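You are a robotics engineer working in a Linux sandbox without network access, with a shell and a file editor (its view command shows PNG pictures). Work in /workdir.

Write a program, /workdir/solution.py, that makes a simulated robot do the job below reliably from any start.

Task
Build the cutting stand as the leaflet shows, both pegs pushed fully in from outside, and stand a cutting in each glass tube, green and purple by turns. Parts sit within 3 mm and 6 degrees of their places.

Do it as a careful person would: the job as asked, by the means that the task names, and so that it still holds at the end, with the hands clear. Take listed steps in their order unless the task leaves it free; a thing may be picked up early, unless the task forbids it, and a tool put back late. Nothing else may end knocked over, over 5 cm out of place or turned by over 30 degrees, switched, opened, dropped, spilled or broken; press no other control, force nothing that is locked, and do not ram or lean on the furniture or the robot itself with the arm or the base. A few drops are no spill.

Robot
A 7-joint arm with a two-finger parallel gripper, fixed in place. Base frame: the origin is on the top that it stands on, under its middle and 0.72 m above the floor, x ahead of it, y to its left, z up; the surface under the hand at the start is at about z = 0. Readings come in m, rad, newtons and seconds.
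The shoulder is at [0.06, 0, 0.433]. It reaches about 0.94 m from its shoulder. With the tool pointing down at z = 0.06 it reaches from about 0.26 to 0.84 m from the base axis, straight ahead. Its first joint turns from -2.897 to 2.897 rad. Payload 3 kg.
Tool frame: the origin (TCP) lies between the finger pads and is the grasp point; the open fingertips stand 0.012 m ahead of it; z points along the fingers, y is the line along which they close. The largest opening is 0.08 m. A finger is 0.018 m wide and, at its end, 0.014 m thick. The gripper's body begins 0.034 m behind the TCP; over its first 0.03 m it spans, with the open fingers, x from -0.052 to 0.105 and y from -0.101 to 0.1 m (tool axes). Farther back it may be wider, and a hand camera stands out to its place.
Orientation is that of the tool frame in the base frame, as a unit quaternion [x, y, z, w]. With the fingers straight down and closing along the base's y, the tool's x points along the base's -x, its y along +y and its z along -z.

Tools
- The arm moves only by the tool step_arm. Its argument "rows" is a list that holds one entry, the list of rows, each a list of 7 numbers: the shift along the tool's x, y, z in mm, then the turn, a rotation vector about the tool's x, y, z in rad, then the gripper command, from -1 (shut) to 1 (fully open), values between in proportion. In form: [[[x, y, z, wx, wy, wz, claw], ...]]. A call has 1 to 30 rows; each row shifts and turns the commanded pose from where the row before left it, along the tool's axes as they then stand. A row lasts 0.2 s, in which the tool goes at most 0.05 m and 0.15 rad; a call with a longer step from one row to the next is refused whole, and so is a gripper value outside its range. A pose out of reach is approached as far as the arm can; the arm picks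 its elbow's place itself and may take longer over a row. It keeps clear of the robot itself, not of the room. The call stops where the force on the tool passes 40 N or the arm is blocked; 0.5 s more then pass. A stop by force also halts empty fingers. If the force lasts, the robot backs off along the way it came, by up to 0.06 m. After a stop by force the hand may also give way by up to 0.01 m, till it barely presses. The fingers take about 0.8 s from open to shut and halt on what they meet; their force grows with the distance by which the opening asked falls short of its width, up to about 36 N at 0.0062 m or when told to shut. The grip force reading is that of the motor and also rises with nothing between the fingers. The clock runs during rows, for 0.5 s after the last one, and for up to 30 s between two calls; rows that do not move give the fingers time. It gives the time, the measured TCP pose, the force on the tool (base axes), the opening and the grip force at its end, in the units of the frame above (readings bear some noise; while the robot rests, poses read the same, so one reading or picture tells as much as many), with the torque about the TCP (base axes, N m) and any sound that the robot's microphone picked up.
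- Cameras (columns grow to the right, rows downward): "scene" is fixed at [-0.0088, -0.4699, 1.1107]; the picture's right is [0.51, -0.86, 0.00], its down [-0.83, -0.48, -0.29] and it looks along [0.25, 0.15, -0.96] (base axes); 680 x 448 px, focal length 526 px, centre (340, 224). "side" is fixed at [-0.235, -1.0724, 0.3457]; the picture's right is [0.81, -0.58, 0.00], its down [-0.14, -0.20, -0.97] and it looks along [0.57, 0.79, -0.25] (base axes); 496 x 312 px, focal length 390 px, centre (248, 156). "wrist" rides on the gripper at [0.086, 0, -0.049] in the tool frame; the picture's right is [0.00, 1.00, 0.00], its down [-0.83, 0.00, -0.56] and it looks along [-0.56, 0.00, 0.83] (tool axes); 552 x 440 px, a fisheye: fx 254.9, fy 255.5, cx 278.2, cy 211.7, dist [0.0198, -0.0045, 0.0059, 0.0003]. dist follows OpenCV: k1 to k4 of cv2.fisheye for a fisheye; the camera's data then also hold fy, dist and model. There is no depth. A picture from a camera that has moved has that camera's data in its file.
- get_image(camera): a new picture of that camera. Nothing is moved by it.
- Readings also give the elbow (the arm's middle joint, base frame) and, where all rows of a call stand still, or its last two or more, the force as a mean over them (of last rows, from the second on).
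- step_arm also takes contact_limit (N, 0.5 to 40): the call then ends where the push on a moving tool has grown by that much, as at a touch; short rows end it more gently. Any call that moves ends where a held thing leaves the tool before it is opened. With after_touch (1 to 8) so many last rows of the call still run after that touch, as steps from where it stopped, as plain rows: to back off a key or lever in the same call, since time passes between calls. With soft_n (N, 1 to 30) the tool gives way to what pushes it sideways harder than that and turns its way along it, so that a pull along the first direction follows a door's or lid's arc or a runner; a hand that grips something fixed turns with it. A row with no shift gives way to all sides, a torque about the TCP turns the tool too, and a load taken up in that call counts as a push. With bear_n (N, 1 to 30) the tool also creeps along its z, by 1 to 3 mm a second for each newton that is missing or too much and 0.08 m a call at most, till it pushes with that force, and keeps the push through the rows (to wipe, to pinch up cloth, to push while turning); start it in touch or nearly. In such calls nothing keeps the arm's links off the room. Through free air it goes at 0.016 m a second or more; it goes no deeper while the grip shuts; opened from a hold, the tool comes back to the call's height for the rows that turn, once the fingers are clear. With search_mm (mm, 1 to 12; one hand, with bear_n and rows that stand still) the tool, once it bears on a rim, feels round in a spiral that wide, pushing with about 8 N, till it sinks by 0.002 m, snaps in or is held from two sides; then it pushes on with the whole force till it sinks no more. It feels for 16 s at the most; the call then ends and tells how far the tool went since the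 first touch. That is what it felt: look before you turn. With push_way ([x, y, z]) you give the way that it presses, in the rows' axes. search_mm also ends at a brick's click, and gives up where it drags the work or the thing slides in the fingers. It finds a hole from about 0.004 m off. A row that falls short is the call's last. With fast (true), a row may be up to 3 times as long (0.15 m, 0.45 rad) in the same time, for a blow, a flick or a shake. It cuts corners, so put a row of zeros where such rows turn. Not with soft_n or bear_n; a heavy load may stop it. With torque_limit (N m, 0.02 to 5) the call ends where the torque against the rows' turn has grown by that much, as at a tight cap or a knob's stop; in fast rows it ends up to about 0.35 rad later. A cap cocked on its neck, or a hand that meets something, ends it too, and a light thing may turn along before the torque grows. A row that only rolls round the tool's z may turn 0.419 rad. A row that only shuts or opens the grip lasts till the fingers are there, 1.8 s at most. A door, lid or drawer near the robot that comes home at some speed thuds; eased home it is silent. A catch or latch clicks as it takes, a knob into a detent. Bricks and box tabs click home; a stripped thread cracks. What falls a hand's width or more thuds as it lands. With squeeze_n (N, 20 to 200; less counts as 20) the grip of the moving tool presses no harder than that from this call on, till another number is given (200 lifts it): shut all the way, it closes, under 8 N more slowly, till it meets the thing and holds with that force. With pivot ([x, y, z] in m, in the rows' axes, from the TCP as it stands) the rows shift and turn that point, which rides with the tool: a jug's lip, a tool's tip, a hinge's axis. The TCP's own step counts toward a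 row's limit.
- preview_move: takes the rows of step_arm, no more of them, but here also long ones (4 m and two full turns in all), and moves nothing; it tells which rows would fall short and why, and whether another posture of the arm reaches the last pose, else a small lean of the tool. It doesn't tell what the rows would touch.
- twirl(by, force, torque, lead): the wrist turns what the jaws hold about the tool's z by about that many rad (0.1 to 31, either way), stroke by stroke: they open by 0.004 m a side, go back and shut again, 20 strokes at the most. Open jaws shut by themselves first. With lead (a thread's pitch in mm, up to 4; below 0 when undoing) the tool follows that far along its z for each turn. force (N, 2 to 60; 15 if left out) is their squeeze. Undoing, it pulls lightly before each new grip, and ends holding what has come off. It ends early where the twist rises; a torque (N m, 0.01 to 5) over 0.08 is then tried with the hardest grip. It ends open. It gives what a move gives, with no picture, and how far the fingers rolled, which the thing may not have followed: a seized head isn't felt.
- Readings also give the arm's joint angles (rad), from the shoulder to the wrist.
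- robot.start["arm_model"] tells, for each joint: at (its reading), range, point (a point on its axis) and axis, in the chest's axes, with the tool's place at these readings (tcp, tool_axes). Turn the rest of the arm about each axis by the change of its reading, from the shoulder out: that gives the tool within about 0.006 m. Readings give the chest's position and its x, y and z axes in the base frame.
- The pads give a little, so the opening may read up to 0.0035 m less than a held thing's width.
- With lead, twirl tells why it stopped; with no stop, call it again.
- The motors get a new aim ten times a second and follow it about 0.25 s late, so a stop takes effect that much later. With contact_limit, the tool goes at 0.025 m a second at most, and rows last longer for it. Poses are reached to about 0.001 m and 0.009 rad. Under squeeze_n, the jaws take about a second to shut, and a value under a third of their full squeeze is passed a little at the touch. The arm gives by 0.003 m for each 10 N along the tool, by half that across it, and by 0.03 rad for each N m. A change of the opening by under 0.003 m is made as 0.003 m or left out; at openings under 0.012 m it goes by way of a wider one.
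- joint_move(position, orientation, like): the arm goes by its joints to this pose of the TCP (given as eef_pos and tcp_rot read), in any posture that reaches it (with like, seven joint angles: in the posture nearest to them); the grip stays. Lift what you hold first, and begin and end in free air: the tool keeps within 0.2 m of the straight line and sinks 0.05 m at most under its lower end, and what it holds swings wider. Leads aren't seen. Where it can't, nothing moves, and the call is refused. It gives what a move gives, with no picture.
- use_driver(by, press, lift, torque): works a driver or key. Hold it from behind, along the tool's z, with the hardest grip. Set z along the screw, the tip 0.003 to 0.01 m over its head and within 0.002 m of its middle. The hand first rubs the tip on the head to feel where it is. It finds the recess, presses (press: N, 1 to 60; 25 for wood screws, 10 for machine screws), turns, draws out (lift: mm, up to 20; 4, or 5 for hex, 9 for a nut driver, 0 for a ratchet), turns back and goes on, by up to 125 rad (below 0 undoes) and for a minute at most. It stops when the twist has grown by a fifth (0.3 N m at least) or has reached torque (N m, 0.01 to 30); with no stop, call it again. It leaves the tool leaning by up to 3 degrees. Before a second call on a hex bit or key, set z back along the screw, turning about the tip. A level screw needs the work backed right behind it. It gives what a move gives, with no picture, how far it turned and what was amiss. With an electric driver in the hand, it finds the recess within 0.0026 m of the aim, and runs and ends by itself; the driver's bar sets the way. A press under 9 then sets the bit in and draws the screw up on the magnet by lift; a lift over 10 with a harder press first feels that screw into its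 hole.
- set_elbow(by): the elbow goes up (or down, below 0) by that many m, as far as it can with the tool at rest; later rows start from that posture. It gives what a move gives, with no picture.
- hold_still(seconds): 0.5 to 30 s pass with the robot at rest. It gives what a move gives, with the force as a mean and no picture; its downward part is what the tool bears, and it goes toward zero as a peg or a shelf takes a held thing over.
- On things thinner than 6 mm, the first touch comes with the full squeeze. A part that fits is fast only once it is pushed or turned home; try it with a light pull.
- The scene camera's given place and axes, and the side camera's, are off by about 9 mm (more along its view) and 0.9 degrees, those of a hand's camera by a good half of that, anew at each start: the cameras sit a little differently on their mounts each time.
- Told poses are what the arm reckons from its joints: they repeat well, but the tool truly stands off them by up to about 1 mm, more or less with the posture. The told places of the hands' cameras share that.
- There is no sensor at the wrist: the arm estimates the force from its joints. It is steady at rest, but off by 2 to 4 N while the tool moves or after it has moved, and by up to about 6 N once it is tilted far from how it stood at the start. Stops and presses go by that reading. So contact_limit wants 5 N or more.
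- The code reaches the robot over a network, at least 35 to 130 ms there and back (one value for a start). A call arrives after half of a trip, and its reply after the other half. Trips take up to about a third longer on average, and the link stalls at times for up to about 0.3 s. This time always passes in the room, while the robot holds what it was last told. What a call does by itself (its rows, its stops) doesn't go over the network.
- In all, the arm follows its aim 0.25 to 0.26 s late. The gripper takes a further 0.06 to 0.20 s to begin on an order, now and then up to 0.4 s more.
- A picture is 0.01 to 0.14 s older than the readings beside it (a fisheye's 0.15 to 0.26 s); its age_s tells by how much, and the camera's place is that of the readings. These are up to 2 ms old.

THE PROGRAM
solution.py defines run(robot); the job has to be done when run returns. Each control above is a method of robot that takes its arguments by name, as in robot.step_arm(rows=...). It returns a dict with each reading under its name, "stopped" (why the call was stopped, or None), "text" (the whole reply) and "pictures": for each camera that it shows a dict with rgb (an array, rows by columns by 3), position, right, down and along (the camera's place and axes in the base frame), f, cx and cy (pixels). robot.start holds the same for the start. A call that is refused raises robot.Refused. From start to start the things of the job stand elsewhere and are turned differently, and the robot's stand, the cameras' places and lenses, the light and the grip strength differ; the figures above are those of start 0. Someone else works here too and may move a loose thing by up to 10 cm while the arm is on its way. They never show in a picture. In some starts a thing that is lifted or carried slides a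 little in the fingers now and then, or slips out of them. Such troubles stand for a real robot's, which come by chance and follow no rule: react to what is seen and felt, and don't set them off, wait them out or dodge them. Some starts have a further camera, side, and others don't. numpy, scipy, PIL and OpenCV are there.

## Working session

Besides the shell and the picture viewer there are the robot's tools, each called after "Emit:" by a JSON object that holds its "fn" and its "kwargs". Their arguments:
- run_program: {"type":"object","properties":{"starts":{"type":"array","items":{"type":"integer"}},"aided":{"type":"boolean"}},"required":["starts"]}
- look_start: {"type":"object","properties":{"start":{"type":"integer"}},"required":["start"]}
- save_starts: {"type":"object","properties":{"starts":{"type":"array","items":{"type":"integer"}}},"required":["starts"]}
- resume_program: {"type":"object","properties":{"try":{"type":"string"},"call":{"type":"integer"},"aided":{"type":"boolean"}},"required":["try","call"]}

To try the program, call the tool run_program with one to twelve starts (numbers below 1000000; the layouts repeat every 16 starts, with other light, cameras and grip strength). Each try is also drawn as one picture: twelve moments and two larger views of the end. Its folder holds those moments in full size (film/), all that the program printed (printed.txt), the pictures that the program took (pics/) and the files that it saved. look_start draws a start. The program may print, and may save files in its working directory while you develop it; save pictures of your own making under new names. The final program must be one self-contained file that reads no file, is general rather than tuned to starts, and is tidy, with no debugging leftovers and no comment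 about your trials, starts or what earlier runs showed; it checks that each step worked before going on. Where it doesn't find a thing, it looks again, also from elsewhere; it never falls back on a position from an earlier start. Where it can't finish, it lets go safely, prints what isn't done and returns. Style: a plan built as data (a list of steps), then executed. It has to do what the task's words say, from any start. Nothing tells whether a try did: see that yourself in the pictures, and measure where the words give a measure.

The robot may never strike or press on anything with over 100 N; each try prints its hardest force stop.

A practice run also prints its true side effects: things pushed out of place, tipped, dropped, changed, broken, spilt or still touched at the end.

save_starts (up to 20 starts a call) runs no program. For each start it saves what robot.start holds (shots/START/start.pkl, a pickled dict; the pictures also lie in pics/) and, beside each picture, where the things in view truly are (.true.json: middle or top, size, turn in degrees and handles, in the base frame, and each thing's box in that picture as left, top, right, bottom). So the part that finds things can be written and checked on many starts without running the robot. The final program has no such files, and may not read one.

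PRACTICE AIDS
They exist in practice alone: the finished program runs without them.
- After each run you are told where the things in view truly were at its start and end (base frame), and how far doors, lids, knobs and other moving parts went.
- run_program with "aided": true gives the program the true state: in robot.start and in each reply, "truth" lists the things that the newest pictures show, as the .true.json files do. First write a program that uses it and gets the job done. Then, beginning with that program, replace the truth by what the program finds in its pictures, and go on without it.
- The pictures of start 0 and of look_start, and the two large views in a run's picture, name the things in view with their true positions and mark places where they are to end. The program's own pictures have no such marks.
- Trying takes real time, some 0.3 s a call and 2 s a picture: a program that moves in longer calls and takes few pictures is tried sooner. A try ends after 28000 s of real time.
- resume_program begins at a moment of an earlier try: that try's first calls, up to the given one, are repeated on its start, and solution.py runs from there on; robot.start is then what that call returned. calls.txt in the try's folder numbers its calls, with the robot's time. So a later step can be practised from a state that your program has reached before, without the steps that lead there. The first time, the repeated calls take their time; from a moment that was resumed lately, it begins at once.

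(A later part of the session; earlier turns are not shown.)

```bash
cd /workdir && ls src && wc -l src/* && cat build.sh && cat src/50_grips*
```

```text
00_head.py
10_shapes.py
20_vision.py
25_plants.py
30_reach.py
40_arm.py
50_grips.py
55_plan.py
60_loosen.py
70_bench.py
75_work.py
80_job.py
90_run.py
   100 src/00_head.py
   301 src/10_shapes.py
   313 src/20_vision.py
   168 src/25_plants.py
   295 src/30_reach.py
   117 src/40_arm.py
   135 src/50_grips.py
   219 src/55_plan.py
   155 src/60_loosen.py
   342 src/70_bench.py
   403 src/75_work.py
   252 src/80_job.py
    72 src/90_run.py
  2872 total
#!/bin/bash
cd /workdir
if [ "$1" = final ]; then cat src/*.py | grep -v '# dev$' > solution.py; else cat src/*.py devtail.py > solution.py; fi
[ -n "$2" ] && cat $2 >> solution.py
python -c "import ast;ast.parse(open('solution.py').read())" && wc -l solution.py


# ---------------------------------------------------------------- grips

# T is the tool's pose in the part's axes; the fingers come at the part with this opening and close to this width.
Grip = collections.namedtuple("Grip", "T width opening cost")
TIPS = {"end": [(0, 0, -TENON)], "rail": [(-END_AT, 0, -5), (END_AT, 0, -5)], "peg": [(24, 0, 0)],
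        "tube": [(0, 0, 0)], "cutting": [(0, 0, 0)]}    # the points that go in first
SCANT_OPENING = 0.01
FINGERTIPS = np.array(list(itertools.product((-9.5, 9.5), (-14, 14), [12]))) * MM       # corners of the shut fingers


def grips_at(point, closing, tilt, width, cost, spare=14):
    """The two grips, one each way round, that point down the part's z and then lean about the closing direction."""
    T = frame(np.array(point) * MM, -EZ, np.cross(closing, -EZ)) @ pose(turn=tilt * DEG * EY)
    return [Grip(T @ turned(turn), width * MM, (width + spare) * MM, cost) for turn in (0, np.pi)]


def fingertip(tilt):
    """How far the fingers' lowest corner lies under the TCP, in mm, when the tool leans by so many degrees."""
    return 12 * np.cos(tilt * DEG) + 9.5 * np.abs(np.sin(tilt * DEG))


def poor_sight(kind, grip):
    """A cost for a grip with which the hand's camera sees the part's tips badly."""
    camera, tips = grip.T @ CAMERA, np.array(TIPS[kind]) * MM
    if kind == "rail":
        slots = carry(inv(camera), tips)
        return 1.2 * (np.abs(np.arctan2(slots[:, 1], slots[:, 2]) / DEG + 12).min() > 27)
    return (max(26 - np.arccos(unit(camera[:3, 3] - tips[0])[2]) / DEG, 0) / 12) ** 2


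@functools.lru_cache(None)
def grips(kind):
    """All the grips that are worth trying on a kind of part."""
    found = []
    if kind == "end":
        for tilt in steps(90, 15):
            found += grips_at((0, 0, 86), EX, tilt, 11.8, 0, 16)
            for x in steps(10, 2.5) if tilt else [0]:
                found += grips_at((x, 0, 88), EY, tilt, 28, 1 + abs(x) / 10)
    elif kind == "rail":
        for x, tilt, above in itertools.product(steps(96, 8), steps(50, 10), (-8.5, -3.5)):
            found += grips_at((x, 0, above + fingertip(tilt)), EY, tilt, 56, (x / 45) ** 2 + 1.5 * (above > -5), 12)
    elif kind == "base":        # a finger in each of two cups
        return [grip for x in (-20, 20, -60, 60) for grip in grips_at((x, 0, 8), EX, 0, 14, abs(x) / 20, 12)]
    elif kind == "tray":        # across the ends' holder
        return [grip for x, tilt in itertools.product(range(-15, 106, 15), steps(30, 15))
                for grip in grips_at((x, -90.2, 13 + fingertip(tilt)), EY, tilt, 39.5, abs(x) / 60 + abs(tilt) / 30)]
    elif kind == "board":       # across either rack
        return [grip for (y, top, width), x, tilt in itertools.product(((0, 48, 40), (115, 58, 30)), (-75, -25), steps(15, 15))
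                for grip in grips_at((x, y, top - 8), EY, tilt, width, abs(x) / 100 + abs(tilt) / 30)]
    elif kind == "peg":
        for tilt, back in itertools.product(steps(60, 15), (0, 3)):
            x = -2 - back - fingertip(90 - abs(tilt)) * (tilt <= 0) - 12 * (tilt > 0)
            found += grips_at((x, 0, fingertip(tilt) - 5.2), EY, tilt, 14, 0.1 * back, 12)
        for tilt in steps(75, 15):
            found += grips_at((4, 0, fingertip(tilt) - 5.2), EX, tilt, 39.5, 1, 12)
        return [grip._replace(T=pose(turn=quarter * np.pi / 2 * EX) @ grip.T) for quarter in range(4) for grip in found]
    else:
        for yaw, tilt in itertools.product(range(0, 180, 15), steps(90, 15)):
            found += grips_at((0, 0, TUBE_LENGTH - 13), heading(yaw * DEG), tilt, 2 * TUBE_RADIUS, 0)
    found = [grip._replace(cost=grip.cost + poor_sight(kind, grip)) for grip in found]
    if kind == "rail":
        found += [grip._replace(T=pose(turn=np.pi * EX) @ grip.T) for grip in found]
    return found


def skewed_grips(part):
    """Grips that are set a little askew and open less widely, for a part in a tight spot."""
    usual, draw = [grip for grip in grips(part.kind) if (part.at() @ grip.T)[2, 2] < -0.2], np.random.default_rng(0)
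    offsets = draw.uniform(-1, 1, (16000, 6)) * spread([2, 3, 1.5], [15, 7, 15]) - spread([0, 0, 1.5], 0)
    changes, skews = pose(offsets[:, :3], offsets[:, 3:]), np.hypot(offsets[:, 3], offsets[:, 5])
    return [Grip(grip.T @ change, grip.width, grip.width + spare, grip.cost + 3 * skew + (skew * grip.width / 0.006) ** 4)
            for grip, change, skew, spare in zip(itertools.cycle(usual), changes, skews, draw.choice([0.006, 0.01], len(skews)))]


def stem_tools(cutting, ways):
    """Poses of the tool in a cutting's axes. Each way gives, in mm and degrees: the height on the stem, the roll round
    it from straight above, the tilt towards the leaves, the skew, how far the fingers reach under the stem, and a turn.
    """
    height, roll, tilt, skew, under, turn = np.asarray(ways, float).T
    down = frame((0, 0, 0), EZ, 0.01 * EX - cutting.at()[2, :3])
    x = -6 * np.clip(tilt / 15, -1, 1)
    z = (fingertip(tilt) - under + x * np.sin(tilt * DEG)) / np.cos(tilt * DEG)
    return (down @ pose(np.outer(height * MM, EZ), np.outer(roll * DEG, EZ)) @ frame((0, 0, 0), EX, EZ)
            @ turned(skew * DEG) @ pose(turn=np.outer(tilt * DEG, EY)) @ pose(-MM * np.column_stack([x, 0 * x, z]))
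            @ turned(np.pi * (turn > 0)))


def stem_grips(cutting):
    """Firm grips on a cutting's stem, with which it can be stood in a tube."""
    lying = abs(cutting.at()[2, 2]) < 0.7
    ways = np.array(list(itertools.product((116, 106, 94, 80), steps(16, 4) if lying else range(0, 360, 15),
                                           range(-60, 16, 15), [0], (4.5, 7, 10) if lying else [10], (0, 1))))
    costs = (116 - ways[:, 0]) / 30 + lying * np.abs(ways[:, 1]) / 20 + 0.12 * (10 - ways[:, 4])
    tools = stem_tools(cutting, ways)
    costs += 2 * ((tools @ CAMERA)[:, 2, 3] > LEAF_AT * MM) + (ways[:, 2] + 30).clip(0) / 20    # where the cut end won't show
    return [Grip(T, 2 * STEM_RADIUS * MM, 0.016, cost) for T, cost in zip(tools, costs)]


def stem_room(cutting, room, ways):
    """For ways to grip a cutting, the least of the room round the hand, the spare reach and the depth of the grip."""
    tools = cutting.at() @ stem_tools(cutting, ways)
    spare = np.minimum(0.3 * spare_reach(tools) - MM, (ways[:, 4] - 0.7) * MM)
    near = spare > -0.008
    if near.any():
        gaps = room.gaps(tools[near], hand_shape(SCANT_OPENING), 0.012) + 0.004 * (room.kinds == "cutting")
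        spare[near] = np.minimum(spare[near], gaps.min(1) + 0.3 * MM)
    return np.where(near, spare.clip(-0.008), -0.008) + 0.1 * spare


def scant_grips(cutting, room, least):
    """The grips on a cutting in a tight spot that find the most room, and this much at least; they serve to move it."""
    draw, found = np.random.default_rng(0), []
    high, low = np.array([118, 35, 45, 5, 6, 1]), np.array([8, -35, -60, -5, 0.7, -1])
    ways = draw.uniform(low, high, (5000, 6))
    for scale in 0.1 * 0.68 ** np.arange(9):
        spare = stem_room(cutting, room, ways)
        order = np.argsort(-spare - 1e-5 * ways[:, 0])[:50]
        found += [Grip(T @ pose(0.7 * min(margin, 0.003) * EZ), 2 * STEM_RADIUS * MM, SCANT_OPENING, 12 - 2 * margin / MM)
                  for T, margin in zip(stem_tools(cutting, ways[order]), spare[order]) if margin > max(least, 0)]
        ways = np.clip(np.repeat(ways[order], 12, 0) + scale * (high - low) * draw.normal(size=(600, 6)), low, high)
    return found


def pinched(kind, T, grip):
    """The pose in the tool's axes that a part at T takes as the pads close on it."""
    across = T[1, :3]
    if kind in ("tube", "cutting"):
        normal = T[:3, :3] @ unit(across * [1, 1, 0])
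    else:
        normal = T[:3, :3] @ np.round(across)
    T = pose(turn=np.cross(normal, EY)) @ T
    return moved(T, -EY * carry(T, np.zeros(3) if kind == "cutting" else grip.T[:3, 3]))
```

```bash
cd /workdir && cat src/75_work*
```

```text
# ---------------------------------------------------------------- handling the parts

PLACED = spread([2, 2, 1.2], [0.25, 0.25, 1])           # the stand, as a close picture may show it
RESTING = spread([3, 3, 1], [0.7, 0.7, 4])              # a loose part, likewise
IN_HAND = spread([0.45, 0.3, 0.45], 0.35)               # a held part, in the tool's axes
PLAY = {"end": spread([0.4, 0.4, 0.2], [0.3, 0.6, 1]), "rail": spread([0.4, 0.4, 0.2], [0.5, 0.1, 0.15]),
        "peg": spread([2, 0.4, 0.4], [4, 2, 2]), "tube": spread([0.6, 0.6, 0.5], [0.5, 0.5, 1])}
# How things may have moved since the last look: a loose part, the stand, a part in the fingers.
NUDGES = mixes([steps(12, 2), steps(12, 2), 0], [0, 0, steps(8, 2)])
SHOVES = mixes([steps(20, 1), steps(5, 1), 0], [0, 0, steps(1.5, 0.5)])
SLIDES = mixes([steps(6, 1), 0, steps(6, 1)], [0, steps(12, 0.5), 0])
# Pushed along its length, the stand leans on its loose ends before it slides.
LEANS = np.concatenate([shove @ (np.eye(4) + np.multiply.outer(steps(0.08, 0.01), np.outer([1, 0, 0, 0], [0, 0, 1, 0])))
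                        for shove in mixes([steps(12, 1), steps(2, 1), 0], [0, 0, steps(0.5, 0.5)])])
# The opening (m) and the squeeze (N) that a grip asks for. A stem is held by its give, as a shut grip would crush it.
CLASPS = collections.defaultdict(lambda: (0.0, 200), tube=(0.0, 25), cutting=(0.002, 200))


class Handler:
    """Takes parts, keeps track of them in the hand and lets them go."""

    def __init__(self, bench):
        self.bench, self.arm, self.base = bench, bench.arm, bench.base
        self.homes = {}         # where each part on the stand belongs, in the base's axes
        self.part = None        # the part in the hand ...
        self.grip = None        # ... the grip on it ...
        self.anchor = None      # ... and where it should be in the tool's axes
        self.view = None        # the last picture of the stand ...
        self.stand = None       # ... and its pose in it, with its lean
        self.way_out = []       # poses of the tool that lead back to free air
        self.missed = []        # things to be searched for
        self.close_ups = {}     # the last close pictures of the cutting that is to be taken next
        self.origins = {}       # where the things that may be slid aside stood at first
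        self.put_off = set()    # the cuttings that have been left for later
        self.snags = collections.Counter()      # how much oftener taking a part has failed than it was given more room

    def lose(self, body, why, stray=30):
        """Notes that a thing has to be searched for, and gives the trouble that this is."""
        if body is self.part:
            self.part = None
        else:
            self.bench.suspect(body, stray)
        self.homes.pop(body, None)
        self.bench.lose(body)
        self.missed.append(body)
        return Trouble(f"the {body.name} {why}")

    def holding(self):
        arm = self.arm
        return arm.squeeze > 3 and arm.width > arm.opening + 0.0007 and abs(arm.width + 0.001 - self.grip.width) < 0.0035

    def check_hold(self):
        if self.part and not self.holding():
            raise self.lose(self.part, "slipped out of the fingers")

    def glide(self, corners, touch=12, speed=0.06):
        arrived = self.arm.glide(corners, speed, touch, rest=True)
        self.check_hold()
        return arrived

    def ease(self, corners, touch):
        """Glides, and takes the last bit slowly, as it ends close to something hard."""
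        near = blend(corners[-1], corners[-2], min(0.005 / gap(*corners[-2:])[0], 1))
        return self.glide(corners[:-1] + [near], touch) and self.glide(corners[-1:], touch, 0.008)

    def leave(self):
        """Takes the hand back to free air."""
        way, self.way_out = self.way_out, []
        for T in way:
            if not any(self.glide([T], touch) for touch in (10, 20)):
                raise Trouble("the hand is caught")

    # ------------------------------------------------------------ looking

    def recognise(self, part, views):
        """Measures where a loose part rests, and makes sure that the last of the views shows it there."""
        T, bodies, board = part.at(), self.bench.bodies, self.bench.board
        before = part.T, board.T
        if part.kind == "cutting":
            fit_cutting(part, views, bodies, spread([2, 2, 3], [1.5, 1.5, 10]))
            match = cutting_match(part, views[-1:], bodies)
        elif part.parent is board:      # its rack tells more of a glass tube's place than its own faint edges
            match, _ = track(board, self.bench.levelled(board), PLACED, NUDGES, views, bodies, [(part, part.T, PLAY["tube"])])
            part.T, board.T = inv(self.bench.levelled(board)) @ part.at(), self.bench.levelled(board)
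        else:
            upright = inv(pose(T[:3, 3])) @ T
            match, _ = track(part, part.T, in_axes(T, RESTING), inv(upright) @ NUDGES @ upright, views, bodies)
        note("recognise", part.name, match, show(inv(T) @ part.at()))  # dev
        if match.share < 0.5 or match.count < 4:
            part.T, board.T = before
            raise self.lose(part, "isn't where it was", 60)

    def examine(self, part):
        """Measures a loose part closely, from two sides."""
        views = []
        for _ in range(2):
            views.append(self.bench.look_at(self.bench.outline(part), 0.2, views, steep=0.4, stem=part.at()[:3, 2]))
        self.recognise(part, views)
        self.close_ups = {part: views}

    def measure_held(self, view):
        part, bodies, last = self.part, self.bench.bodies, self.part.T
        if part.kind == "cutting":
            pads = frame(self.grip.T[2, 3] * EZ, EZ, np.cross(self.anchor[1, :3], EZ))
            swivel = 1.5 if view.shows(carry(view.tool @ self.anchor, BARE[:1]), bodies)[0] else 0.1
            for wide in (spread([0.5, 0.4, 2.5], [0.7, swivel, 8]), spread([2, 0.4, 5], [1, 8, 16])):
                part.T = self.anchor
                match = fit_cutting(part, [view], bodies, wide, pads)
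                if stem_shows(part, [view], bodies, 1):
                    break
            else:
                part.T = last
        else:
            pieces = len(view.edges(part, bodies))
            if pieces < 8:
                return
            sags = pose(np.outer(np.arange(0, 26, 0.5) * MM, unit(self.arm.T[2, :3] * [-1, 0, -1])))
            for slides in {"peg": [SLIDES], "tube": [sags]}.get(part.kind, [sags, SLIDES]):
                match, slid = track(part, self.anchor, in_axes(part.T, IN_HAND), inv(part.T) @ slides @ part.T,
                                    [view], bodies, doubt=0.12 + 4 / pieces)
                if slid:
                    self.anchor = part.T
                if match.share > 0.7:
                    break
        note("    held", round(match.share, 2), match.count, show(part.T @ self.grip.T))  # dev

    def measure(self):
        """Looks, and measures the part in the hand and the stand with what is on it. Tells whether the stand showed."""
        view, bench, base = self.arm.look(), self.bench, self.base
        self.check_hold()
        if self.part:
            self.measure_held(view)
        jumps = LEANS if self.part and self.part.kind == "peg" else SHOVES
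        riders = [(body, home, PLAY[body.kind]) for body, home in self.homes.items() if body.kind in PLAY]
        before = {body: body.T for body in bench.group(base)}
        match, jumped = track(base, bench.levelled(base), PLACED, jumps, [view], bench.bodies, riders)
        upright = abs(base.T[2, 3] - BASE_TOP * MM) < 0.004 and np.abs(base.T[2, :2]).max() < 1.3 * DEG
        found = match.share > 0.55 and upright
        if not found:
            for body, T in before.items():
                body.T = T
        self.view, self.stand, (x, y, _, position) = view, base.T, base.T[:3].T
        base.T = frame(position, np.cross(x, y), x)
        note("    stand", round(match.share, 2), match.count, jumped, show(base.T), "lean", round(x @ self.stand[:3, 2] / DEG, 1))  # dev
        return found or match.count < 15

    def find_stand(self):
        """Makes sure that the stand is where it's thought to be, if need be by a look from elsewhere."""
        if not self.measure():
            last, q = self.base.T, self.arm.q
            trouble = self.lose(self.base, "has moved", 100)
            self.tidy_up()
            if self.base not in self.bench.bodies or gap(last, self.base.T)[0] > 0.005 or gap(last, self.base.T)[1] > 2 * DEG:
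                raise trouble
            self.bench.go(q)
            self.measure()

    # ------------------------------------------------------------ taking and letting go

    def come(self, q, opening):
        """Takes the empty hand to a posture, and sets its opening."""
        if opening < self.arm.opening:
            self.arm.jaws(opening)
        self.bench.go(q)
        if opening > self.arm.opening:
            self.arm.jaws(opening)

    def fetch(self, take):
        """Takes a part, unless a last look shows it too far from where the take was planned."""
        arm, part, grip = self.arm, take.part, take.grip
        planned = part.at() @ grip.T
        self.bench.tried.append(planned)
        self.come(take.q, grip.opening)
        views = self.close_ups.pop(part, []) + [arm.look()]
        self.recognise(part, views)
        tool = part.at() @ grip.T
        if part.kind in ("tube", "cutting"):
            tool = moved(planned, carry(part.at(), grip.T[2, 3] * EZ) - carry(planned @ inv(grip.T), grip.T[2, 3] * EZ))
        distance, angle = gap(planned, tool)
        if distance > 0.005 or angle > 6 * DEG:
            self.close_ups = {part: views} if part.kind == "cutting" else {}
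            self.bench.tried.pop()
            return
        self.way_out = shifted(tool, take.approach[::-1])
        self.snags[part] += 1
        self.ease(shifted(tool, take.approach + [0 * EZ]), 10)
        if gap(arm.T, tool)[0] > 0.003:
            raise self.lose(part, "couldn't be reached")
        arm.jaws(*CLASPS[part.kind])
        self.grip = grip
        note("width", arm.width, "squeeze", arm.squeeze, "off", show(inv(tool) @ arm.T))  # dev
        if not self.holding():
            arm.jaws(grip.opening)
            raise self.lose(part, "wasn't caught")
        self.anchor = pinched(part.kind, inv(arm.T) @ part.at(), grip)
        self.part, part.parent, part.T = part, arm.hand, self.anchor
        self.way_out = shifted(arm.aim, take.lift)
        self.leave()
        self.bench.tried.pop()
        self.snags[part] = 0

    def drag(self, body, slide):
        """Slides a large thing over the table."""
        arm, bench, self.grip = self.arm, self.bench, slide.grip
        self.come(slide.q, slide.grip.opening)
        match, _ = track(body, bench.levelled(body), PLACED, NUDGES, [arm.look()], bench.bodies)
        note("drag", body.name, match, show(body.T), show(slide.goal))  # dev
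        if match.share < 0.55:
            raise self.lose(body, "has moved", 100)
        tool = bench.levelled(body) @ slide.grip.T
        self.way_out = [moved(tool, 0.06 * EZ)]
        self.glide(self.way_out + [tool], 6)
        arm.jaws(*CLASPS[body.kind])
        note("width", arm.width, "squeeze", arm.squeeze, "off", show(inv(tool) @ arm.T))  # dev
        if self.holding():
            start = arm.T
            self.glide([slide.goal @ inv(bench.levelled(body)) @ arm.aim], 28)
            body.T = arm.T @ inv(start) @ body.T
        arm.jaws(slide.grip.opening)
        self.way_out = [moved(arm.aim, 0.06 * EZ)]
        self.lose(body, "was slid aside")

    def origin(self, body):
        return self.origins.setdefault(body, self.bench.levelled(body))

    def sweep(self, move):
        """Pushes a cutting aside with the fingertips; if they land on its stem, they roll it along."""
        arm, (above, down, across, up) = self.arm, move.tools
        self.bench.tried.append(down)
        self.come(move.q, 0.0)
        self.way_out = [above]
        self.glide([above, down @ spot(0, 0, 1.5 * move.rolls)], 7)
        stroke = (across - down)[:3, 3]
        note("sweep", move.rolls, show(inv(down) @ arm.T), arm.force)  # dev
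        if move.rolls:
            arm.wipe(stroke)
        else:
            self.glide([moved(arm.aim, stroke)], 8)
        note("swept", show(inv(across) @ arm.T), arm.force)  # dev
        arm.look()  # dev
        self.way_out = [moved(arm.aim, (up - across)[:3, 3])]

    def would_free(self, cutting, move, T, seat):
        """Whether a cutting could be taken if a move left it in this pose."""
        board = self.bench.board
        kept = cutting.parent, cutting.T, board.T
        cutting.parent, cutting.T, board.T = None, T, move.goal if isinstance(move, Slide) else board.T
        take, _ = self.choose([cutting], seat)
        cutting.parent, cutting.T, board.T = kept
        return take is not None

    def plan_loosening(self, cutting, seat):
        """The best move to give a cutting more room, its pose after that, and whether it can be taken then."""
        options = list(itertools.islice(Loosener(self.bench, cutting).moves(self.origin(self.bench.board)), 8))
        if not options:
            raise Trouble(f"no way to take the {cutting.name}")
        for move, worth, T in options:
            if worth > -MM and self.would_free(cutting, move, T, seat):
                return move, T, True
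        return options[0][0], options[0][2], False

    def loosen(self, cutting, seat):
        """Gives a cutting that the hand can't get at more room. If that looks hard, the other cuttings go first."""
        board, (move, T, frees) = self.bench.board, self.plan_loosening(cutting, seat)
        note("loosen", type(move).__name__, frees, show(inv(board.T) @ T))  # dev
        others = [part for part in self.bench.parts if part.kind == "cutting" and part.name != cutting.name and part not in self.homes]
        if others and not frees and cutting not in self.put_off:
            self.put_off.add(cutting)
            raise Trouble(f"the {cutting.name} is hard to get at")
        self.snags[cutting] = max(self.snags[cutting] - 1, -1)
        if isinstance(move, Slide):
            self.drag(board, move)
        else:
            self.sweep(move)
        cutting.parent, cutting.T, self.close_ups = None, T, {}
        self.lose(cutting, "was moved aside", 40)

    def plan_put(self, seat):
        """How to put the held part at a seat; None if it can't be done with this grip."""
        return Planner(self.bench, self.part).best_put([self.grip._replace(T=inv(self.part.T))], seat)[1]

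    def release(self, retreat, parent=None):
        part, self.part = self.part, None
        part.ride(parent)
        self.arm.jaws(self.grip.opening)
        self.way_out = shifted(self.arm.aim, retreat)

    def sink(self, bottom):
        """Lowers the held tube to a height, and feels for the hole wherever it bears on a rim."""
        def short():
            return self.part.at()[2, 3] - bottom

        self.glide([moved(self.arm.aim, -(short() + 0.003) * EZ)], 7)
        before = np.inf
        while 0.002 < short() < before - 0.004:
            before = short()
            note("  short", before / MM)  # dev
            self.arm.feel(-EZ)
            self.check_hold()
        if short() > 0.002:
            self.measure_held(self.arm.look())
        note("  short", short() / MM)  # dev
        if short() > 0.004:
            raise Trouble("the tube doesn't go in")

    def plan_parking(self, seat):
        """How to put the held part down; if it can be, such that a new grip then leads to the seat."""
        part, puts = self.part, []
        while len(puts) < 8 and (put := self.plan_put(Planner(self.bench, part).parking([put.goal for put in puts]))):
            if seat is None or self.best_take(Body(part.name, part.shape, put.goal, kind=part.kind), seat, "seat"):
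                return put
            puts.append(put)
        if not puts:
            raise Trouble(f"no place to put the {part.name} down")
        return puts[0]

    def park(self, seat=None):
        """Puts the held part down on the table, on its way to a seat."""
        part, put = self.part, self.plan_parking(seat)
        self.bench.go(put.q)
        self.check_hold()
        self.measure_held(self.arm.look())
        tool = put.goal @ inv(part.T)
        self.way_out = shifted(tool, put.way)
        if part.kind == "tube":
            self.glide(self.way_out, 7)
            self.sink(put.goal[2, 3])
        else:
            self.ease(self.way_out + [tool], 7)
        self.release(put.retreat)
        self.leave()
        self.lose(part, "was put down")

    def let_go(self):
        """Puts down what is still in the hand, if need be straight below, and takes the hand clear."""
        with contextlib.suppress(*self.arm.mishaps):
            self.leave()
            if self.part:
                self.park()
        if self.part:
            above = self.arm.aim
            self.arm.glide([moved(above, -above[2, 3] * EZ)], touch=7)
            self.release([])
            self.arm.glide([above], touch=12)

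    def tidy_up(self):
        """Takes the hand to free air, and finds what has been lost."""
        self.check_hold()
        self.leave()
        while self.missed:
            self.bench.search(self.missed.pop(0))

    def best_take(self, part, seat, purpose):
        """The best take of a part that leads to the seat, to a parking place, or to one by any grip that will hold."""
        planner = Planner(self.bench, part, grazing=purpose == "rescue" and part.kind == "cutting")
        if part.kind != "cutting":
            options = skewed_grips(part) if purpose == "rescue" else grips(part.kind)
        elif purpose == "rescue":
            options = scant_grips(part, planner.room, (0.8 + self.snags[part]) * MM)
        else:
            options = stem_grips(part)
        return options and planner.best_take(options, seat if purpose == "seat" else planner.parking())

    def choose(self, parts, seat):
        """The best take of one of these parts, if any, and whether it leads to the seat or only to a better place."""
        for purpose in ("seat", "parking", "rescue"):
            takes = [take for part in parts if (take := self.best_take(part, seat, purpose))]
            if takes:
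                return min(takes, key=lambda take: take.cost), purpose == "seat"
        return None, False

    def bring(self, name, seat):
        """Gets a part of this name into the hand, and gives the way to put it at the seat."""
        bench = self.bench
        for _ in range(14):
            self.tidy_up()
            if self.part:
                put = self.plan_put(seat) if self.part.name == name else None
                if put:
                    return put
                self.park(seat if self.part.name == name else None)
                continue
            loose = [part for part in bench.parts if part.name == name and part not in self.homes]
            known = [part for part in loose if part in bench.bodies]
            if not known and not bench.search(loose[0]):
                raise Trouble(f"the {name} is nowhere to be seen")
            known = known or loose[:1]
            take, direct = self.choose(known, seat)
            part = take.part if take else known[0]
            note("take", name, direct, take and (round(take.cost, 1), show(take.grip.T)))  # dev
            if part.kind == "cutting" and part not in self.close_ups:
                self.examine(part)
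            elif take:
                self.fetch(take)
                if self.part and not direct:
                    self.park(seat)
            elif part.kind == "cutting":
                self.loosen(part, seat)
            else:
                raise Trouble(f"no way to take the {name}")
        raise Trouble(f"the {name} can't be brought to its place")
```

```bash
cd /workdir && cat src/80_job* src/90_run* src/40_arm*
```

```text
# ---------------------------------------------------------------- building the stand

# A mouth that a part's tips have to get into, in mm: how far before the part's place it lies, how far before it the
# part is lined up, how far past it the part is then sent, how far past it a tip must get to count as in, and the play
# in the two directions across the way. Where the play is least, the tries are set off along a spiral with this stride.
# With feel, a tip that bears on the rim feels round for the mouth.
Gate = collections.namedtuple("Gate", "mouth hover plunge passed play stride tries feel", defaults=[False])
PECKS = [0.6 * np.sqrt(k) * heading(2.4 * k)[:2] for k in [0, *range(20)]]
PEG_TILT = spot(24, 0, 0) @ pose(turn=3 * DEG * EY) @ spot(-24, 0, 0)       # head up, as the end leans under the push
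PRESSES = [(1.4, 6), (1.8, 8), (2.2, 10)]   # mm: a peg that stands out farther than this is pushed this far past its place
GLASS = Shape().solid([-93, -13, 0], [93, 13, TUBE_LENGTH - 3])     # the row of tubes, behind which a stem fades


def posed(goal, tips, shifts, lead):
    """The goal, turned and shifted so that its tips are off by these shifts; the leading tip exactly so."""
    points = carry(goal, tips)
    span = points[-1] - points[0]
    turn = np.cross(span, shifts[-1] - shifts[0]) / max(span @ span, 1e-9)
    return pose(points[lead] + shifts[lead], turn) @ pose(-points[lead]) @ goal


def seat_of(step, kind, base):
    """The poses in which a part fills a step's place, and the way there, in the base frame."""
    if kind == "peg":
        turns = pose(turn=np.outer(np.arange(4) * np.pi / 2, EX))
    else:
        turns = turned(np.arange(0, 360, 15 if kind == "tube" else 180) * DEG)

    def rigid(grip):
        return base @ step.place @ turns, np.zeros(len(turns))

    def dropped(grip):
        """A cutting is let go with the fingers over the tube's rim, and best with its wide leaves across the stand."""
        low = grip.T[2, 3] / MM - fingertip(np.arccos(-grip.T[2, 2]) / DEG)
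        ups, yaws = (a.ravel() for a in np.meshgrid(max(TUBE_LENGTH + 2 - low, 0) + np.array([0, 25]),
                                                    np.arange(24) * 15 * DEG - np.arctan2(-grip.T[0, 1], grip.T[1, 1])))
        return base @ step.place @ pose(np.outer(ups * MM, EZ), np.outer(yaws, EZ)), ups / 40 + 1.5 * np.sin(yaws) ** 2

    return Seat(dropped if kind == "cutting" else rigid, list(np.array(step.way) * MM @ base[:3, :3].T))


@functools.lru_cache(None)
def pushes():
    """Poses of the shut hand, in a peg's axes, in which a fingertip lies against its head."""
    found = []
    for yaw, tilt, roll in itertools.product(range(0, 360, 90), range(-15, 61, 15), steps(45, 15)):
        T = pose(turn=-tilt * DEG * EY) @ frame((0, 0, 0), -EZ, heading(yaw * DEG))
        corners = carry(T, FINGERTIPS)
        T = moved(T, np.array([-16 + 10 * min(tilt * DEG, 0), 0, -3.5 * (tilt <= 0)]) * MM - corners[np.argmax(corners[:, 0])] * [1, 0, 1])
        found.append(Grip(pose(turn=roll * DEG * EX) @ T, 0.0, 0.0, 0.0))
    return found


class Builder(Handler):
    """The actions that the plan is made of."""

    def __init__(self, bench):
        super().__init__(bench)
        self.fumbles = 0        # how often the part in the hand has failed to go in
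        self.pressed = set()    # the pegs that have been pressed home

    def survey(self, step):
        self.bench.survey()

    def make_room(self, step):
        """Slides the base or the tray a little if it stands too near to something for the hand to work there."""
        self.tidy_up()
        body = getattr(self.bench, step.part)
        for _ in range(2):
            slide = Planner(self.bench, body).elbow_room(self.origin(body), step.place)
            if slide:
                self.drag(body, slide)
                self.tidy_up()

    def put_back(self, step):
        """Slides the board back if it has been moved far."""
        board = self.bench.board
        for _ in range(4):
            self.tidy_up()
            if board not in self.bench.bodies and not self.bench.search(board):
                raise Trouble("the board is nowhere to be seen")
            slide = Planner(self.bench, board).way_back(self.origin(board))
            if slide is None:
                return
            self.drag(board, slide)
        raise Trouble("the board doesn't go back")

    def occupant(self, step):
        """The part that has been put at a step's place, if any."""
        return next((part for part, home in self.homes.items()
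                     if part.name == step.part and np.linalg.norm((home - step.place)[:3, 3]) < 0.015), None)

    def misses(self, goal):
        """How far the held part's tips are from where they'd be at a goal, in the base's axes."""
        tips = np.array(TIPS[self.part.kind]) * MM
        return carry(inv(self.stand) @ self.part.at(), tips) - carry(goal, tips)

    def tool_for(self, goal):
        """The tool's pose that has the held part at a goal in the base's axes."""
        return self.base.T @ goal @ inv(self.part.T)

    def line_up_at(self, goal, lead, axis, tolerances):
        """Brings the held part to a goal in free air, till the picture shows its leading tip there."""
        tip, axes = np.array(TIPS[self.part.kind][lead]) * MM, self.base.T[:3, :3]
        for _ in range(3):
            self.arm.land(self.tool_for(goal), carry(self.part.T, tip), axes @ axis, tolerances @ axes.T)
            self.measure()
            note("  before", self.misses(goal).ravel() / MM)  # dev
            if np.linalg.norm(tolerances @ self.misses(goal)[lead]) < 1.6:
                break

    def feed(self, goal, axis, gate, aside):
        """Gets the held part's tips through a gate, one after the other. aside keeps where each of them went in."""
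        tips = np.array(TIPS[self.part.kind]) * MM
        across = np.array([v for v in np.eye(3) if abs(v @ axis) < 0.5])
        tolerances = across / (0.55 * MM * np.array(gate.play))[:, None]
        strides = np.equal(gate.play, min(gate.play)) * gate.stride * MM
        stroke, centres = (gate.hover + gate.plunge) * MM, aside.copy()
        pecks = [iter(PECKS[:gate.tries]) for _ in tips]
        while (waiting := self.misses(goal) @ axis > (gate.mouth - gate.passed) * MM).any():
            lead = np.argmin(np.linalg.norm(carry(self.part.T, tips), axis=1) + ~waiting)
            peck = next(pecks[lead], None)
            if peck is None:
                raise Trouble(f"the {self.part.name} doesn't go in")
            aside[lead] = centres[lead] + strides * peck @ across
            heights = (gate.mouth + gate.hover) * MM + stroke * np.where(waiting, np.arange(len(tips)) != lead, -1)
            before = posed(goal, tips, aside + np.outer(heights, axis), lead)
            note("  gate", gate.mouth, "tip", lead, aside[lead] / MM)  # dev
            self.line_up_at(before, lead, axis, tolerances)
            inward = -self.base.T[:3, :3] @ axis
            if not self.glide([moved(self.arm.aim, stroke * inward)], 7) and gate.feel:
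                self.arm.feel(inward)
            self.measure()
            note("  inside", self.misses(moved(goal, gate.mouth * MM * axis)).ravel() / MM)  # dev

    def send_home(self, goal, axis, gates):
        """Feeds the held part through the gates, and on to its goal as far as it goes without force."""
        tips = np.array(TIPS[self.part.kind]) * MM
        aside = np.zeros_like(tips)
        if self.part.kind == "tube":
            self.line_up_at(moved(goal, (CUP_DEPTH + TOP_SEAT + RAIL_THICK + 5) * MM * EZ), 0, axis, np.array([EX, EY]) / (0.6 * MM))
            self.sink((self.base.T @ goal)[2, 3])
            return
        for _ in range(4):
            for gate in gates:
                self.feed(goal, axis, gate, aside)
            if self.part.kind == "peg" or (self.misses(goal) @ axis).max() < 1.5 * MM:
                return
            if self.part.kind == "cutting":
                self.glide([moved(self.arm.aim, -(self.misses(goal)[0] @ axis) * EZ)], 7)
                if self.misses(goal)[0] @ axis < (gates[0].mouth - 30) * MM:       # from here it slides the rest of the way
                    return
                break
            self.arm.aim = blend(self.arm.aim, self.arm.T, 0.4)
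            self.glide([self.tool_for(posed(goal, tips, aside, 0))], 7)
            self.measure()
            note("  home", self.misses(goal).ravel() / MM)  # dev
        if (self.misses(goal) @ axis).max() > 0.006:
            raise Trouble(f"the {self.part.name} doesn't go all the way down")

    def install(self, step):
        """Puts a part in its place, unless one sits there already."""
        self.tidy_up()
        if self.base not in self.bench.bodies and not self.bench.search(self.base):
            raise Trouble("the stand is nowhere to be seen")
        if self.occupant(step):
            self.inspect(self.occupant(step), step)
            return
        kind = next(part.kind for part in self.bench.parts if part.name == step.part)
        seat = seat_of(step, kind, self.base.T)
        if self.part and self.fumbles > (self.part.kind in ("end", "rail")):
            self.park(seat if self.part.name == step.part else None)
        self.fumbles *= self.part is not None
        put = self.bring(step.part, seat)
        part, goal, way = self.part, inv(self.base.T) @ put.goal, np.array(step.way) * MM
        self.bench.go(put.q)
        self.find_stand()
        self.fumbles += 1
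        if kind == "peg" and gap(inv(part.T), self.grip.T)[1] > 6 * DEG:
            raise Trouble("the peg has turned in the fingers")
        self.way_out = [self.tool_for(moved(goal, shift)) for shift in way[::-1]]
        self.glide(self.way_out[::-1], 10)
        axis = unit(way[-1])
        raised = (goal - step.place)[:3, 3] @ axis / MM
        tilt = step.place @ PEG_TILT @ inv(step.place) if kind == "peg" else np.eye(4)
        self.send_home(tilt @ goal, axis, [gate._replace(mouth=gate.mouth - raised) for gate in step.gates])
        self.release(put.retreat, self.base)
        self.homes[part] = moved(goal, -raised * MM * axis)
        self.pressed.discard(part)
        self.leave()
        self.inspect(part, step)

    def sight(self, part, axis):
        """Measures a part on the stand, which may stand out along an axis."""
        home, bench, views = self.homes[part], self.bench, []
        for _ in range(4):
            if views or part.kind in ("peg", "cutting"):
                bench.go(bench.vantage(bench.outline(part), 0.2, views, steep=0.3, stem=self.base.T[:3, 0]))
            self.find_stand()
            views.append(self.view)
            if part.kind == "cutting":
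                part.T = home
                part.T = home @ leanings()[likeness(part, leanings(), views[-2:]).argmax()]
                match = fit_cutting(part, views[-2:], bench.bodies + [Body("glass", GLASS, self.base.T)], spread(1, [0.7, 0.7, 8]))
            else:
                part.T, outs = home, inv(home) @ pose(np.outer(np.arange(45 if part.kind == "tube" else 25) * MM, axis)) @ home
                match, _ = track(part, home, PLAY[part.kind], outs, views[-1:], bench.bodies, doubt=0.1 * (part.kind != "peg"))
            note("  sight", part.name, match, show(inv(home) @ part.T))  # dev
            if match.count >= 10 and (match.share > 0.7 and len(views) > 1 if part.kind == "cutting" else match.share > 0.55):
                return
        raise self.lose(part, "doesn't show on the stand")

    def inspect(self, part, step):
        """Makes sure that a part sits in its place; a peg is pressed home."""
        axis, tips = unit(step.way[-1]), np.array(TIPS[part.kind]) * MM

        def measured():
            self.sight(part, axis)
            return carry(part.T, tips) - carry(self.homes[part], tips)

        off = measured()
        if part.kind == "peg":
            for allowed, beyond in PRESSES:
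                if (off[0] @ axis > allowed * MM or part not in self.pressed) and self.press(part, step, beyond * MM):
                    off = measured()
            if off[0] @ axis > 2.4 * MM:
                raise Trouble("the peg doesn't go fully in")
        elif part.kind != "cutting" and np.linalg.norm(off, axis=1).max() > 2.2 * MM:
            del self.homes[part]
            raise Trouble(f"the {part.name} doesn't sit right")

    def press(self, peg, step, beyond):
        """Pushes a peg in with a fingertip, if there is room. A head that hangs before the rail's end is lifted on the way."""
        axis = unit(step.way[-1])
        out = (peg.T - step.place)[:3, 3] @ axis
        start = [(out + 0.01) * axis + height * EZ for height in (0.035, 0)]
        seat = Seat(lambda grip: ([self.base.T @ step.place], [0.0]), list(start @ self.base.T[:3, :3].T))
        push, put = Planner(self.bench, peg).best_put(pushes(), seat)
        if put is None:
            return False
        self.come(put.q, 0.0)
        self.find_stand()
        up = (out > 0.011) * 0.003 * EZ
        shifts = start + [(out - 0.003) * axis, (out - 0.004) * axis + up, up - beyond * axis]
        tools = [self.base.T @ moved(step.place, shift) @ push.T for shift in shifts]
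        self.way_out = tools[1::-1]
        self.glide(tools, 10)
        self.pressed.add(peg)
        self.leave()
        return True


# ---------------------------------------------------------------- the plan

# A step: what it's called, its action, the part, the part's place in the base's axes, the way there as shifts in mm,
# and the gates on that way.
Step = collections.namedtuple("Step", "text action part place way gates", defaults=[None] * 4)


def slot(mouth, play):
    """The gate of a rail's slot."""
    return Gate(mouth, 3.5, 5.5, 3.6, play, min(play), 20)


LOCK_RAIL = [Step("peg fully in its end", Builder.install, "peg", spot(side * 123.9, 0, PEG_HEIGHT, 90 + 90 * side),
                  [(side * 34, 0, 35), (side * 34, 0, 0)],
                  [Gate(24, 4, 12, 3.5, (0.9, 0.9), 1.5, 7), Gate(14, 3, 16, 4, (0.9, 0.9), 0.9, 5)])
             for side in (-1, 1)]
STAND_CUTTINGS = [Step(f"{colour} cutting in tube {tube + 1}", Builder.install, f"{colour} cutting",
                       spot(-HOLES[tube], 0, 4 - CUP_DEPTH), [(0, 0, 135)], [Gate(TUBE_LENGTH - 4, 12, 20, 10, (4, 4), 5, 6)])
                  for tube, colour in enumerate(("green", "purple", "green", "purple", "green"))]

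# The stages in their order; within a stage, a step that fails is tried again after the others.
PLAN = [
    [Step("survey of the table", Builder.survey)],
    [Step("room round the base", Builder.make_room, "base", [(-170, 0), (0, 0), (170, 0)])],
    [Step("end in the base", Builder.install, "end", spot(x, 0, 0), [(0, 0, 50)],
          [Gate(TENON, 3.5, 6, 4.5, (0.9, 0.9), 1.5, 5, feel=True)]) for x in (END_AT, -END_AT)],
    [Step("room round the tray", Builder.make_room, "tray", [(-112, -92), (-67, -92), (-40, 0), (40, 0), (-40, 87), (40, 87)])],
    [Step("lower rail on the ends", Builder.install, "lower rail", spot(0, 0, LOW_SEAT + 5), [(0, 0, 105)],
          [slot(END_TOP - LOW_SEAT, (0.55, 3)), slot(TOP_SEAT - LOW_SEAT, (2, 0.45))])],
    [Step("top rail on the ends", Builder.install, "top rail", spot(0, 0, TOP_SEAT + 5), [(0, 0, 63)],
          [slot(END_TOP - TOP_SEAT, (0.55, 1.5))])],
    LOCK_RAIL,
    [Step(f"tube {tube + 1} in the stand", Builder.install, "tube", spot(-x, 0, -CUP_DEPTH), [(0, 0, 135)], [])
     for tube, x in enumerate(HOLES)],
    STAND_CUTTINGS,
    [Step("board back in its place", Builder.put_back)],
    LOCK_RAIL + STAND_CUTTINGS,
]
TRIES = 5


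def work_through(stage, builder):
    """Carries out the steps of a stage; gives those that failed for good."""
    queue, failed = collections.deque((step, 1) for step in stage), []
    while queue:
        step, tries = queue.popleft()
        checkpoint(builder, step)  # dev
        try:
            step.action(builder, step)
        except builder.arm.mishaps as trouble:
            isinstance(trouble, Trouble) or print(_tb.format_exc())  # dev
            print(f"{step.text}: {trouble}")
            if tries < TRIES:
                queue.append((step, tries + 1))
            else:
                failed.append(step)
    return failed


def run(robot):
    builder = Builder(Bench(Arm(robot)))
    for index, stage in enumerate(PLAN):
        failed = work_through(stage, builder)
        if failed:
            builder.let_go()
            undone = failed + [step for later in PLAN[index + 1:-1] for step in later]
            print("Not done: " + "; ".join(step.text for step in undone))
            break
    else:
        print("The stand is built, with a cutting in each tube.")


# ---------------------------------------------------------------- driving the arm

WIDEST = 0.08
ROW_TIME = 0.2


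class Arm:
    """The robot's controls, in terms of poses in the base frame."""

    def __init__(self, robot):
        self.robot = robot
        self.mishaps = (Trouble, robot.Refused, ValueError, LookupError)       # what may end a step early
        self.hand = Body("hand", None)
        self.mounts = collections.defaultdict(Mount)
        self._note(robot.start)
        self.aim = self.T       # the commanded pose, from which the next rows go on
        self.opening = min(self.width, WIDEST)
        self.first = {name: self._view(name, picture) for name, picture in robot.start["pictures"].items()}
        self.at_rest = True

    @property
    def T(self):
        return self.hand.T

    def _note(self, reply):
        self.hand.T = pose(reply["eef_pos"])
        self.hand.T[:3, :3] = Rotation.from_quat(reply["tcp_rot"]).as_matrix()
        self.q, self.stopped = np.array(reply["joint angles"], float), reply.get("stopped")
        self.width, self.squeeze = reply["width"], reply["grasp_force"]
        self.force = np.array(reply["force"], float)  # dev
        self.hand.shape = hand_shape(round(self.width, 3))
        self.at_rest = False

    def _view(self, camera, picture):
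        return View(picture, self.mounts[camera], self.T, round(self.width, 3))

    def _send(self, moves, **options):
        claw = float(np.clip(2 * self.opening / WIDEST - 1, -1, 1))
        rows = [[float(v) for v in move * [1e3, 1e3, 1e3, 1, 1, 1]] + [claw] for move in moves]
        self._note(self.robot.step_arm(rows=[rows], **options))

    def _arrived(self, aim):
        """Notes the commanded pose, unless the tool has stayed far from it."""
        distance, angle = gap(self.T, aim)
        near = distance < 0.005 and angle < 0.04
        self.aim = aim if near else self.T
        return near

    def glide(self, corners, speed=0.06, touch=None, rest=False, **options):
        """Goes straight from pose to pose; touch (N) ends it at a contact. Tells whether it got there."""
        way = [self.aim] + list(corners)
        poses = line_up(way, speed * ROW_TIME, 0.06)
        moves = [twist(move) for move in inv(poses[:-1]) @ poses[1:]] + [np.zeros(6)] * (2 if rest else 0)
        if touch:
            options["contact_limit"] = touch
        for some in np.array_split(np.array(moves), -(-len(moves) // 30)):
            self._send(some, **options)
            if self.stopped:
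                poses = line_up(way, 0.0003, 0.003)
                self._arrived(poses[np.argmin(((poses - self.T)[:, :3] ** 2 @ [0.01, 0.01, 0.01, 1]).sum(1))])
                return False
        self.at_rest = rest
        return self._arrived(way[-1])

    def land(self, T, tip, axis, tolerances):
        """Goes to T, and comes at it anew along an axis till a tip is as near to its place as the tolerances ask.

        tip is in the tool's axes; each tolerance is a direction, divided by the miss that is allowed along it.
        """
        way = [T]
        for _ in range(8):
            self.aim = blend(self.aim, self.T, 0.4)
            if not self.glide(way, touch=10, rest=True):
                return False
            note("      land", (carry(self.T, tip) - carry(T, tip)) @ tolerances.T)  # dev
            if np.linalg.norm(tolerances @ (carry(self.T, tip) - carry(T, tip))) < 1:
                break
            way = [moved(T, 0.002 * axis), T]
        return True

    def feel(self, way):
        """Presses the held thing along a way and feels round for a hole, till it sinks no more."""
        self._send(np.zeros((2, 6)), bear_n=8, search_mm=4, push_way=(way @ self.T[:3, :3]).tolist())
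        self.aim = self.T

    def wipe(self, stroke):
        """Goes along a stroke with the fingertips bearing lightly on what is under them."""
        count = int(np.linalg.norm(stroke) / 0.003) + 1
        move = np.append(stroke @ self.T[:3, :3] / count, np.zeros(3))
        self._send([0 * move] * 4 + [move] * count, bear_n=5)
        self.aim = self.T

    def jaws(self, opening, squeeze=None):
        self.opening = min(opening, WIDEST)
        self._send(np.zeros((3, 6)), **({"squeeze_n": squeeze} if squeeze else {}))
        self.at_rest = True

    def swing(self, q):
        """Goes by its joints to this posture, in halves if the robot won't do it at once. Tells whether it got there."""
        T = forward(q)[0]
        try:
            self._note(self.robot.joint_move(position=T[:3, 3].tolist(), like=q.tolist(),
                                             orientation=Rotation.from_matrix(T[:3, :3]).as_quat().tolist()))
        except self.robot.Refused:
            return np.abs(q - self.q).max() > 0.6 and self.swing((self.q + q) / 2) and self.swing(q)
        self._arrived(T)
        return not self.stopped

    def look(self, camera="wrist"):
        if not self.at_rest:
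            self._send(np.zeros((1, 6)))
            self.at_rest = True
        view = self._view(camera, self.robot.get_image(camera=camera)["pictures"][camera])
        self.hand.T = view.tool
        return view
```

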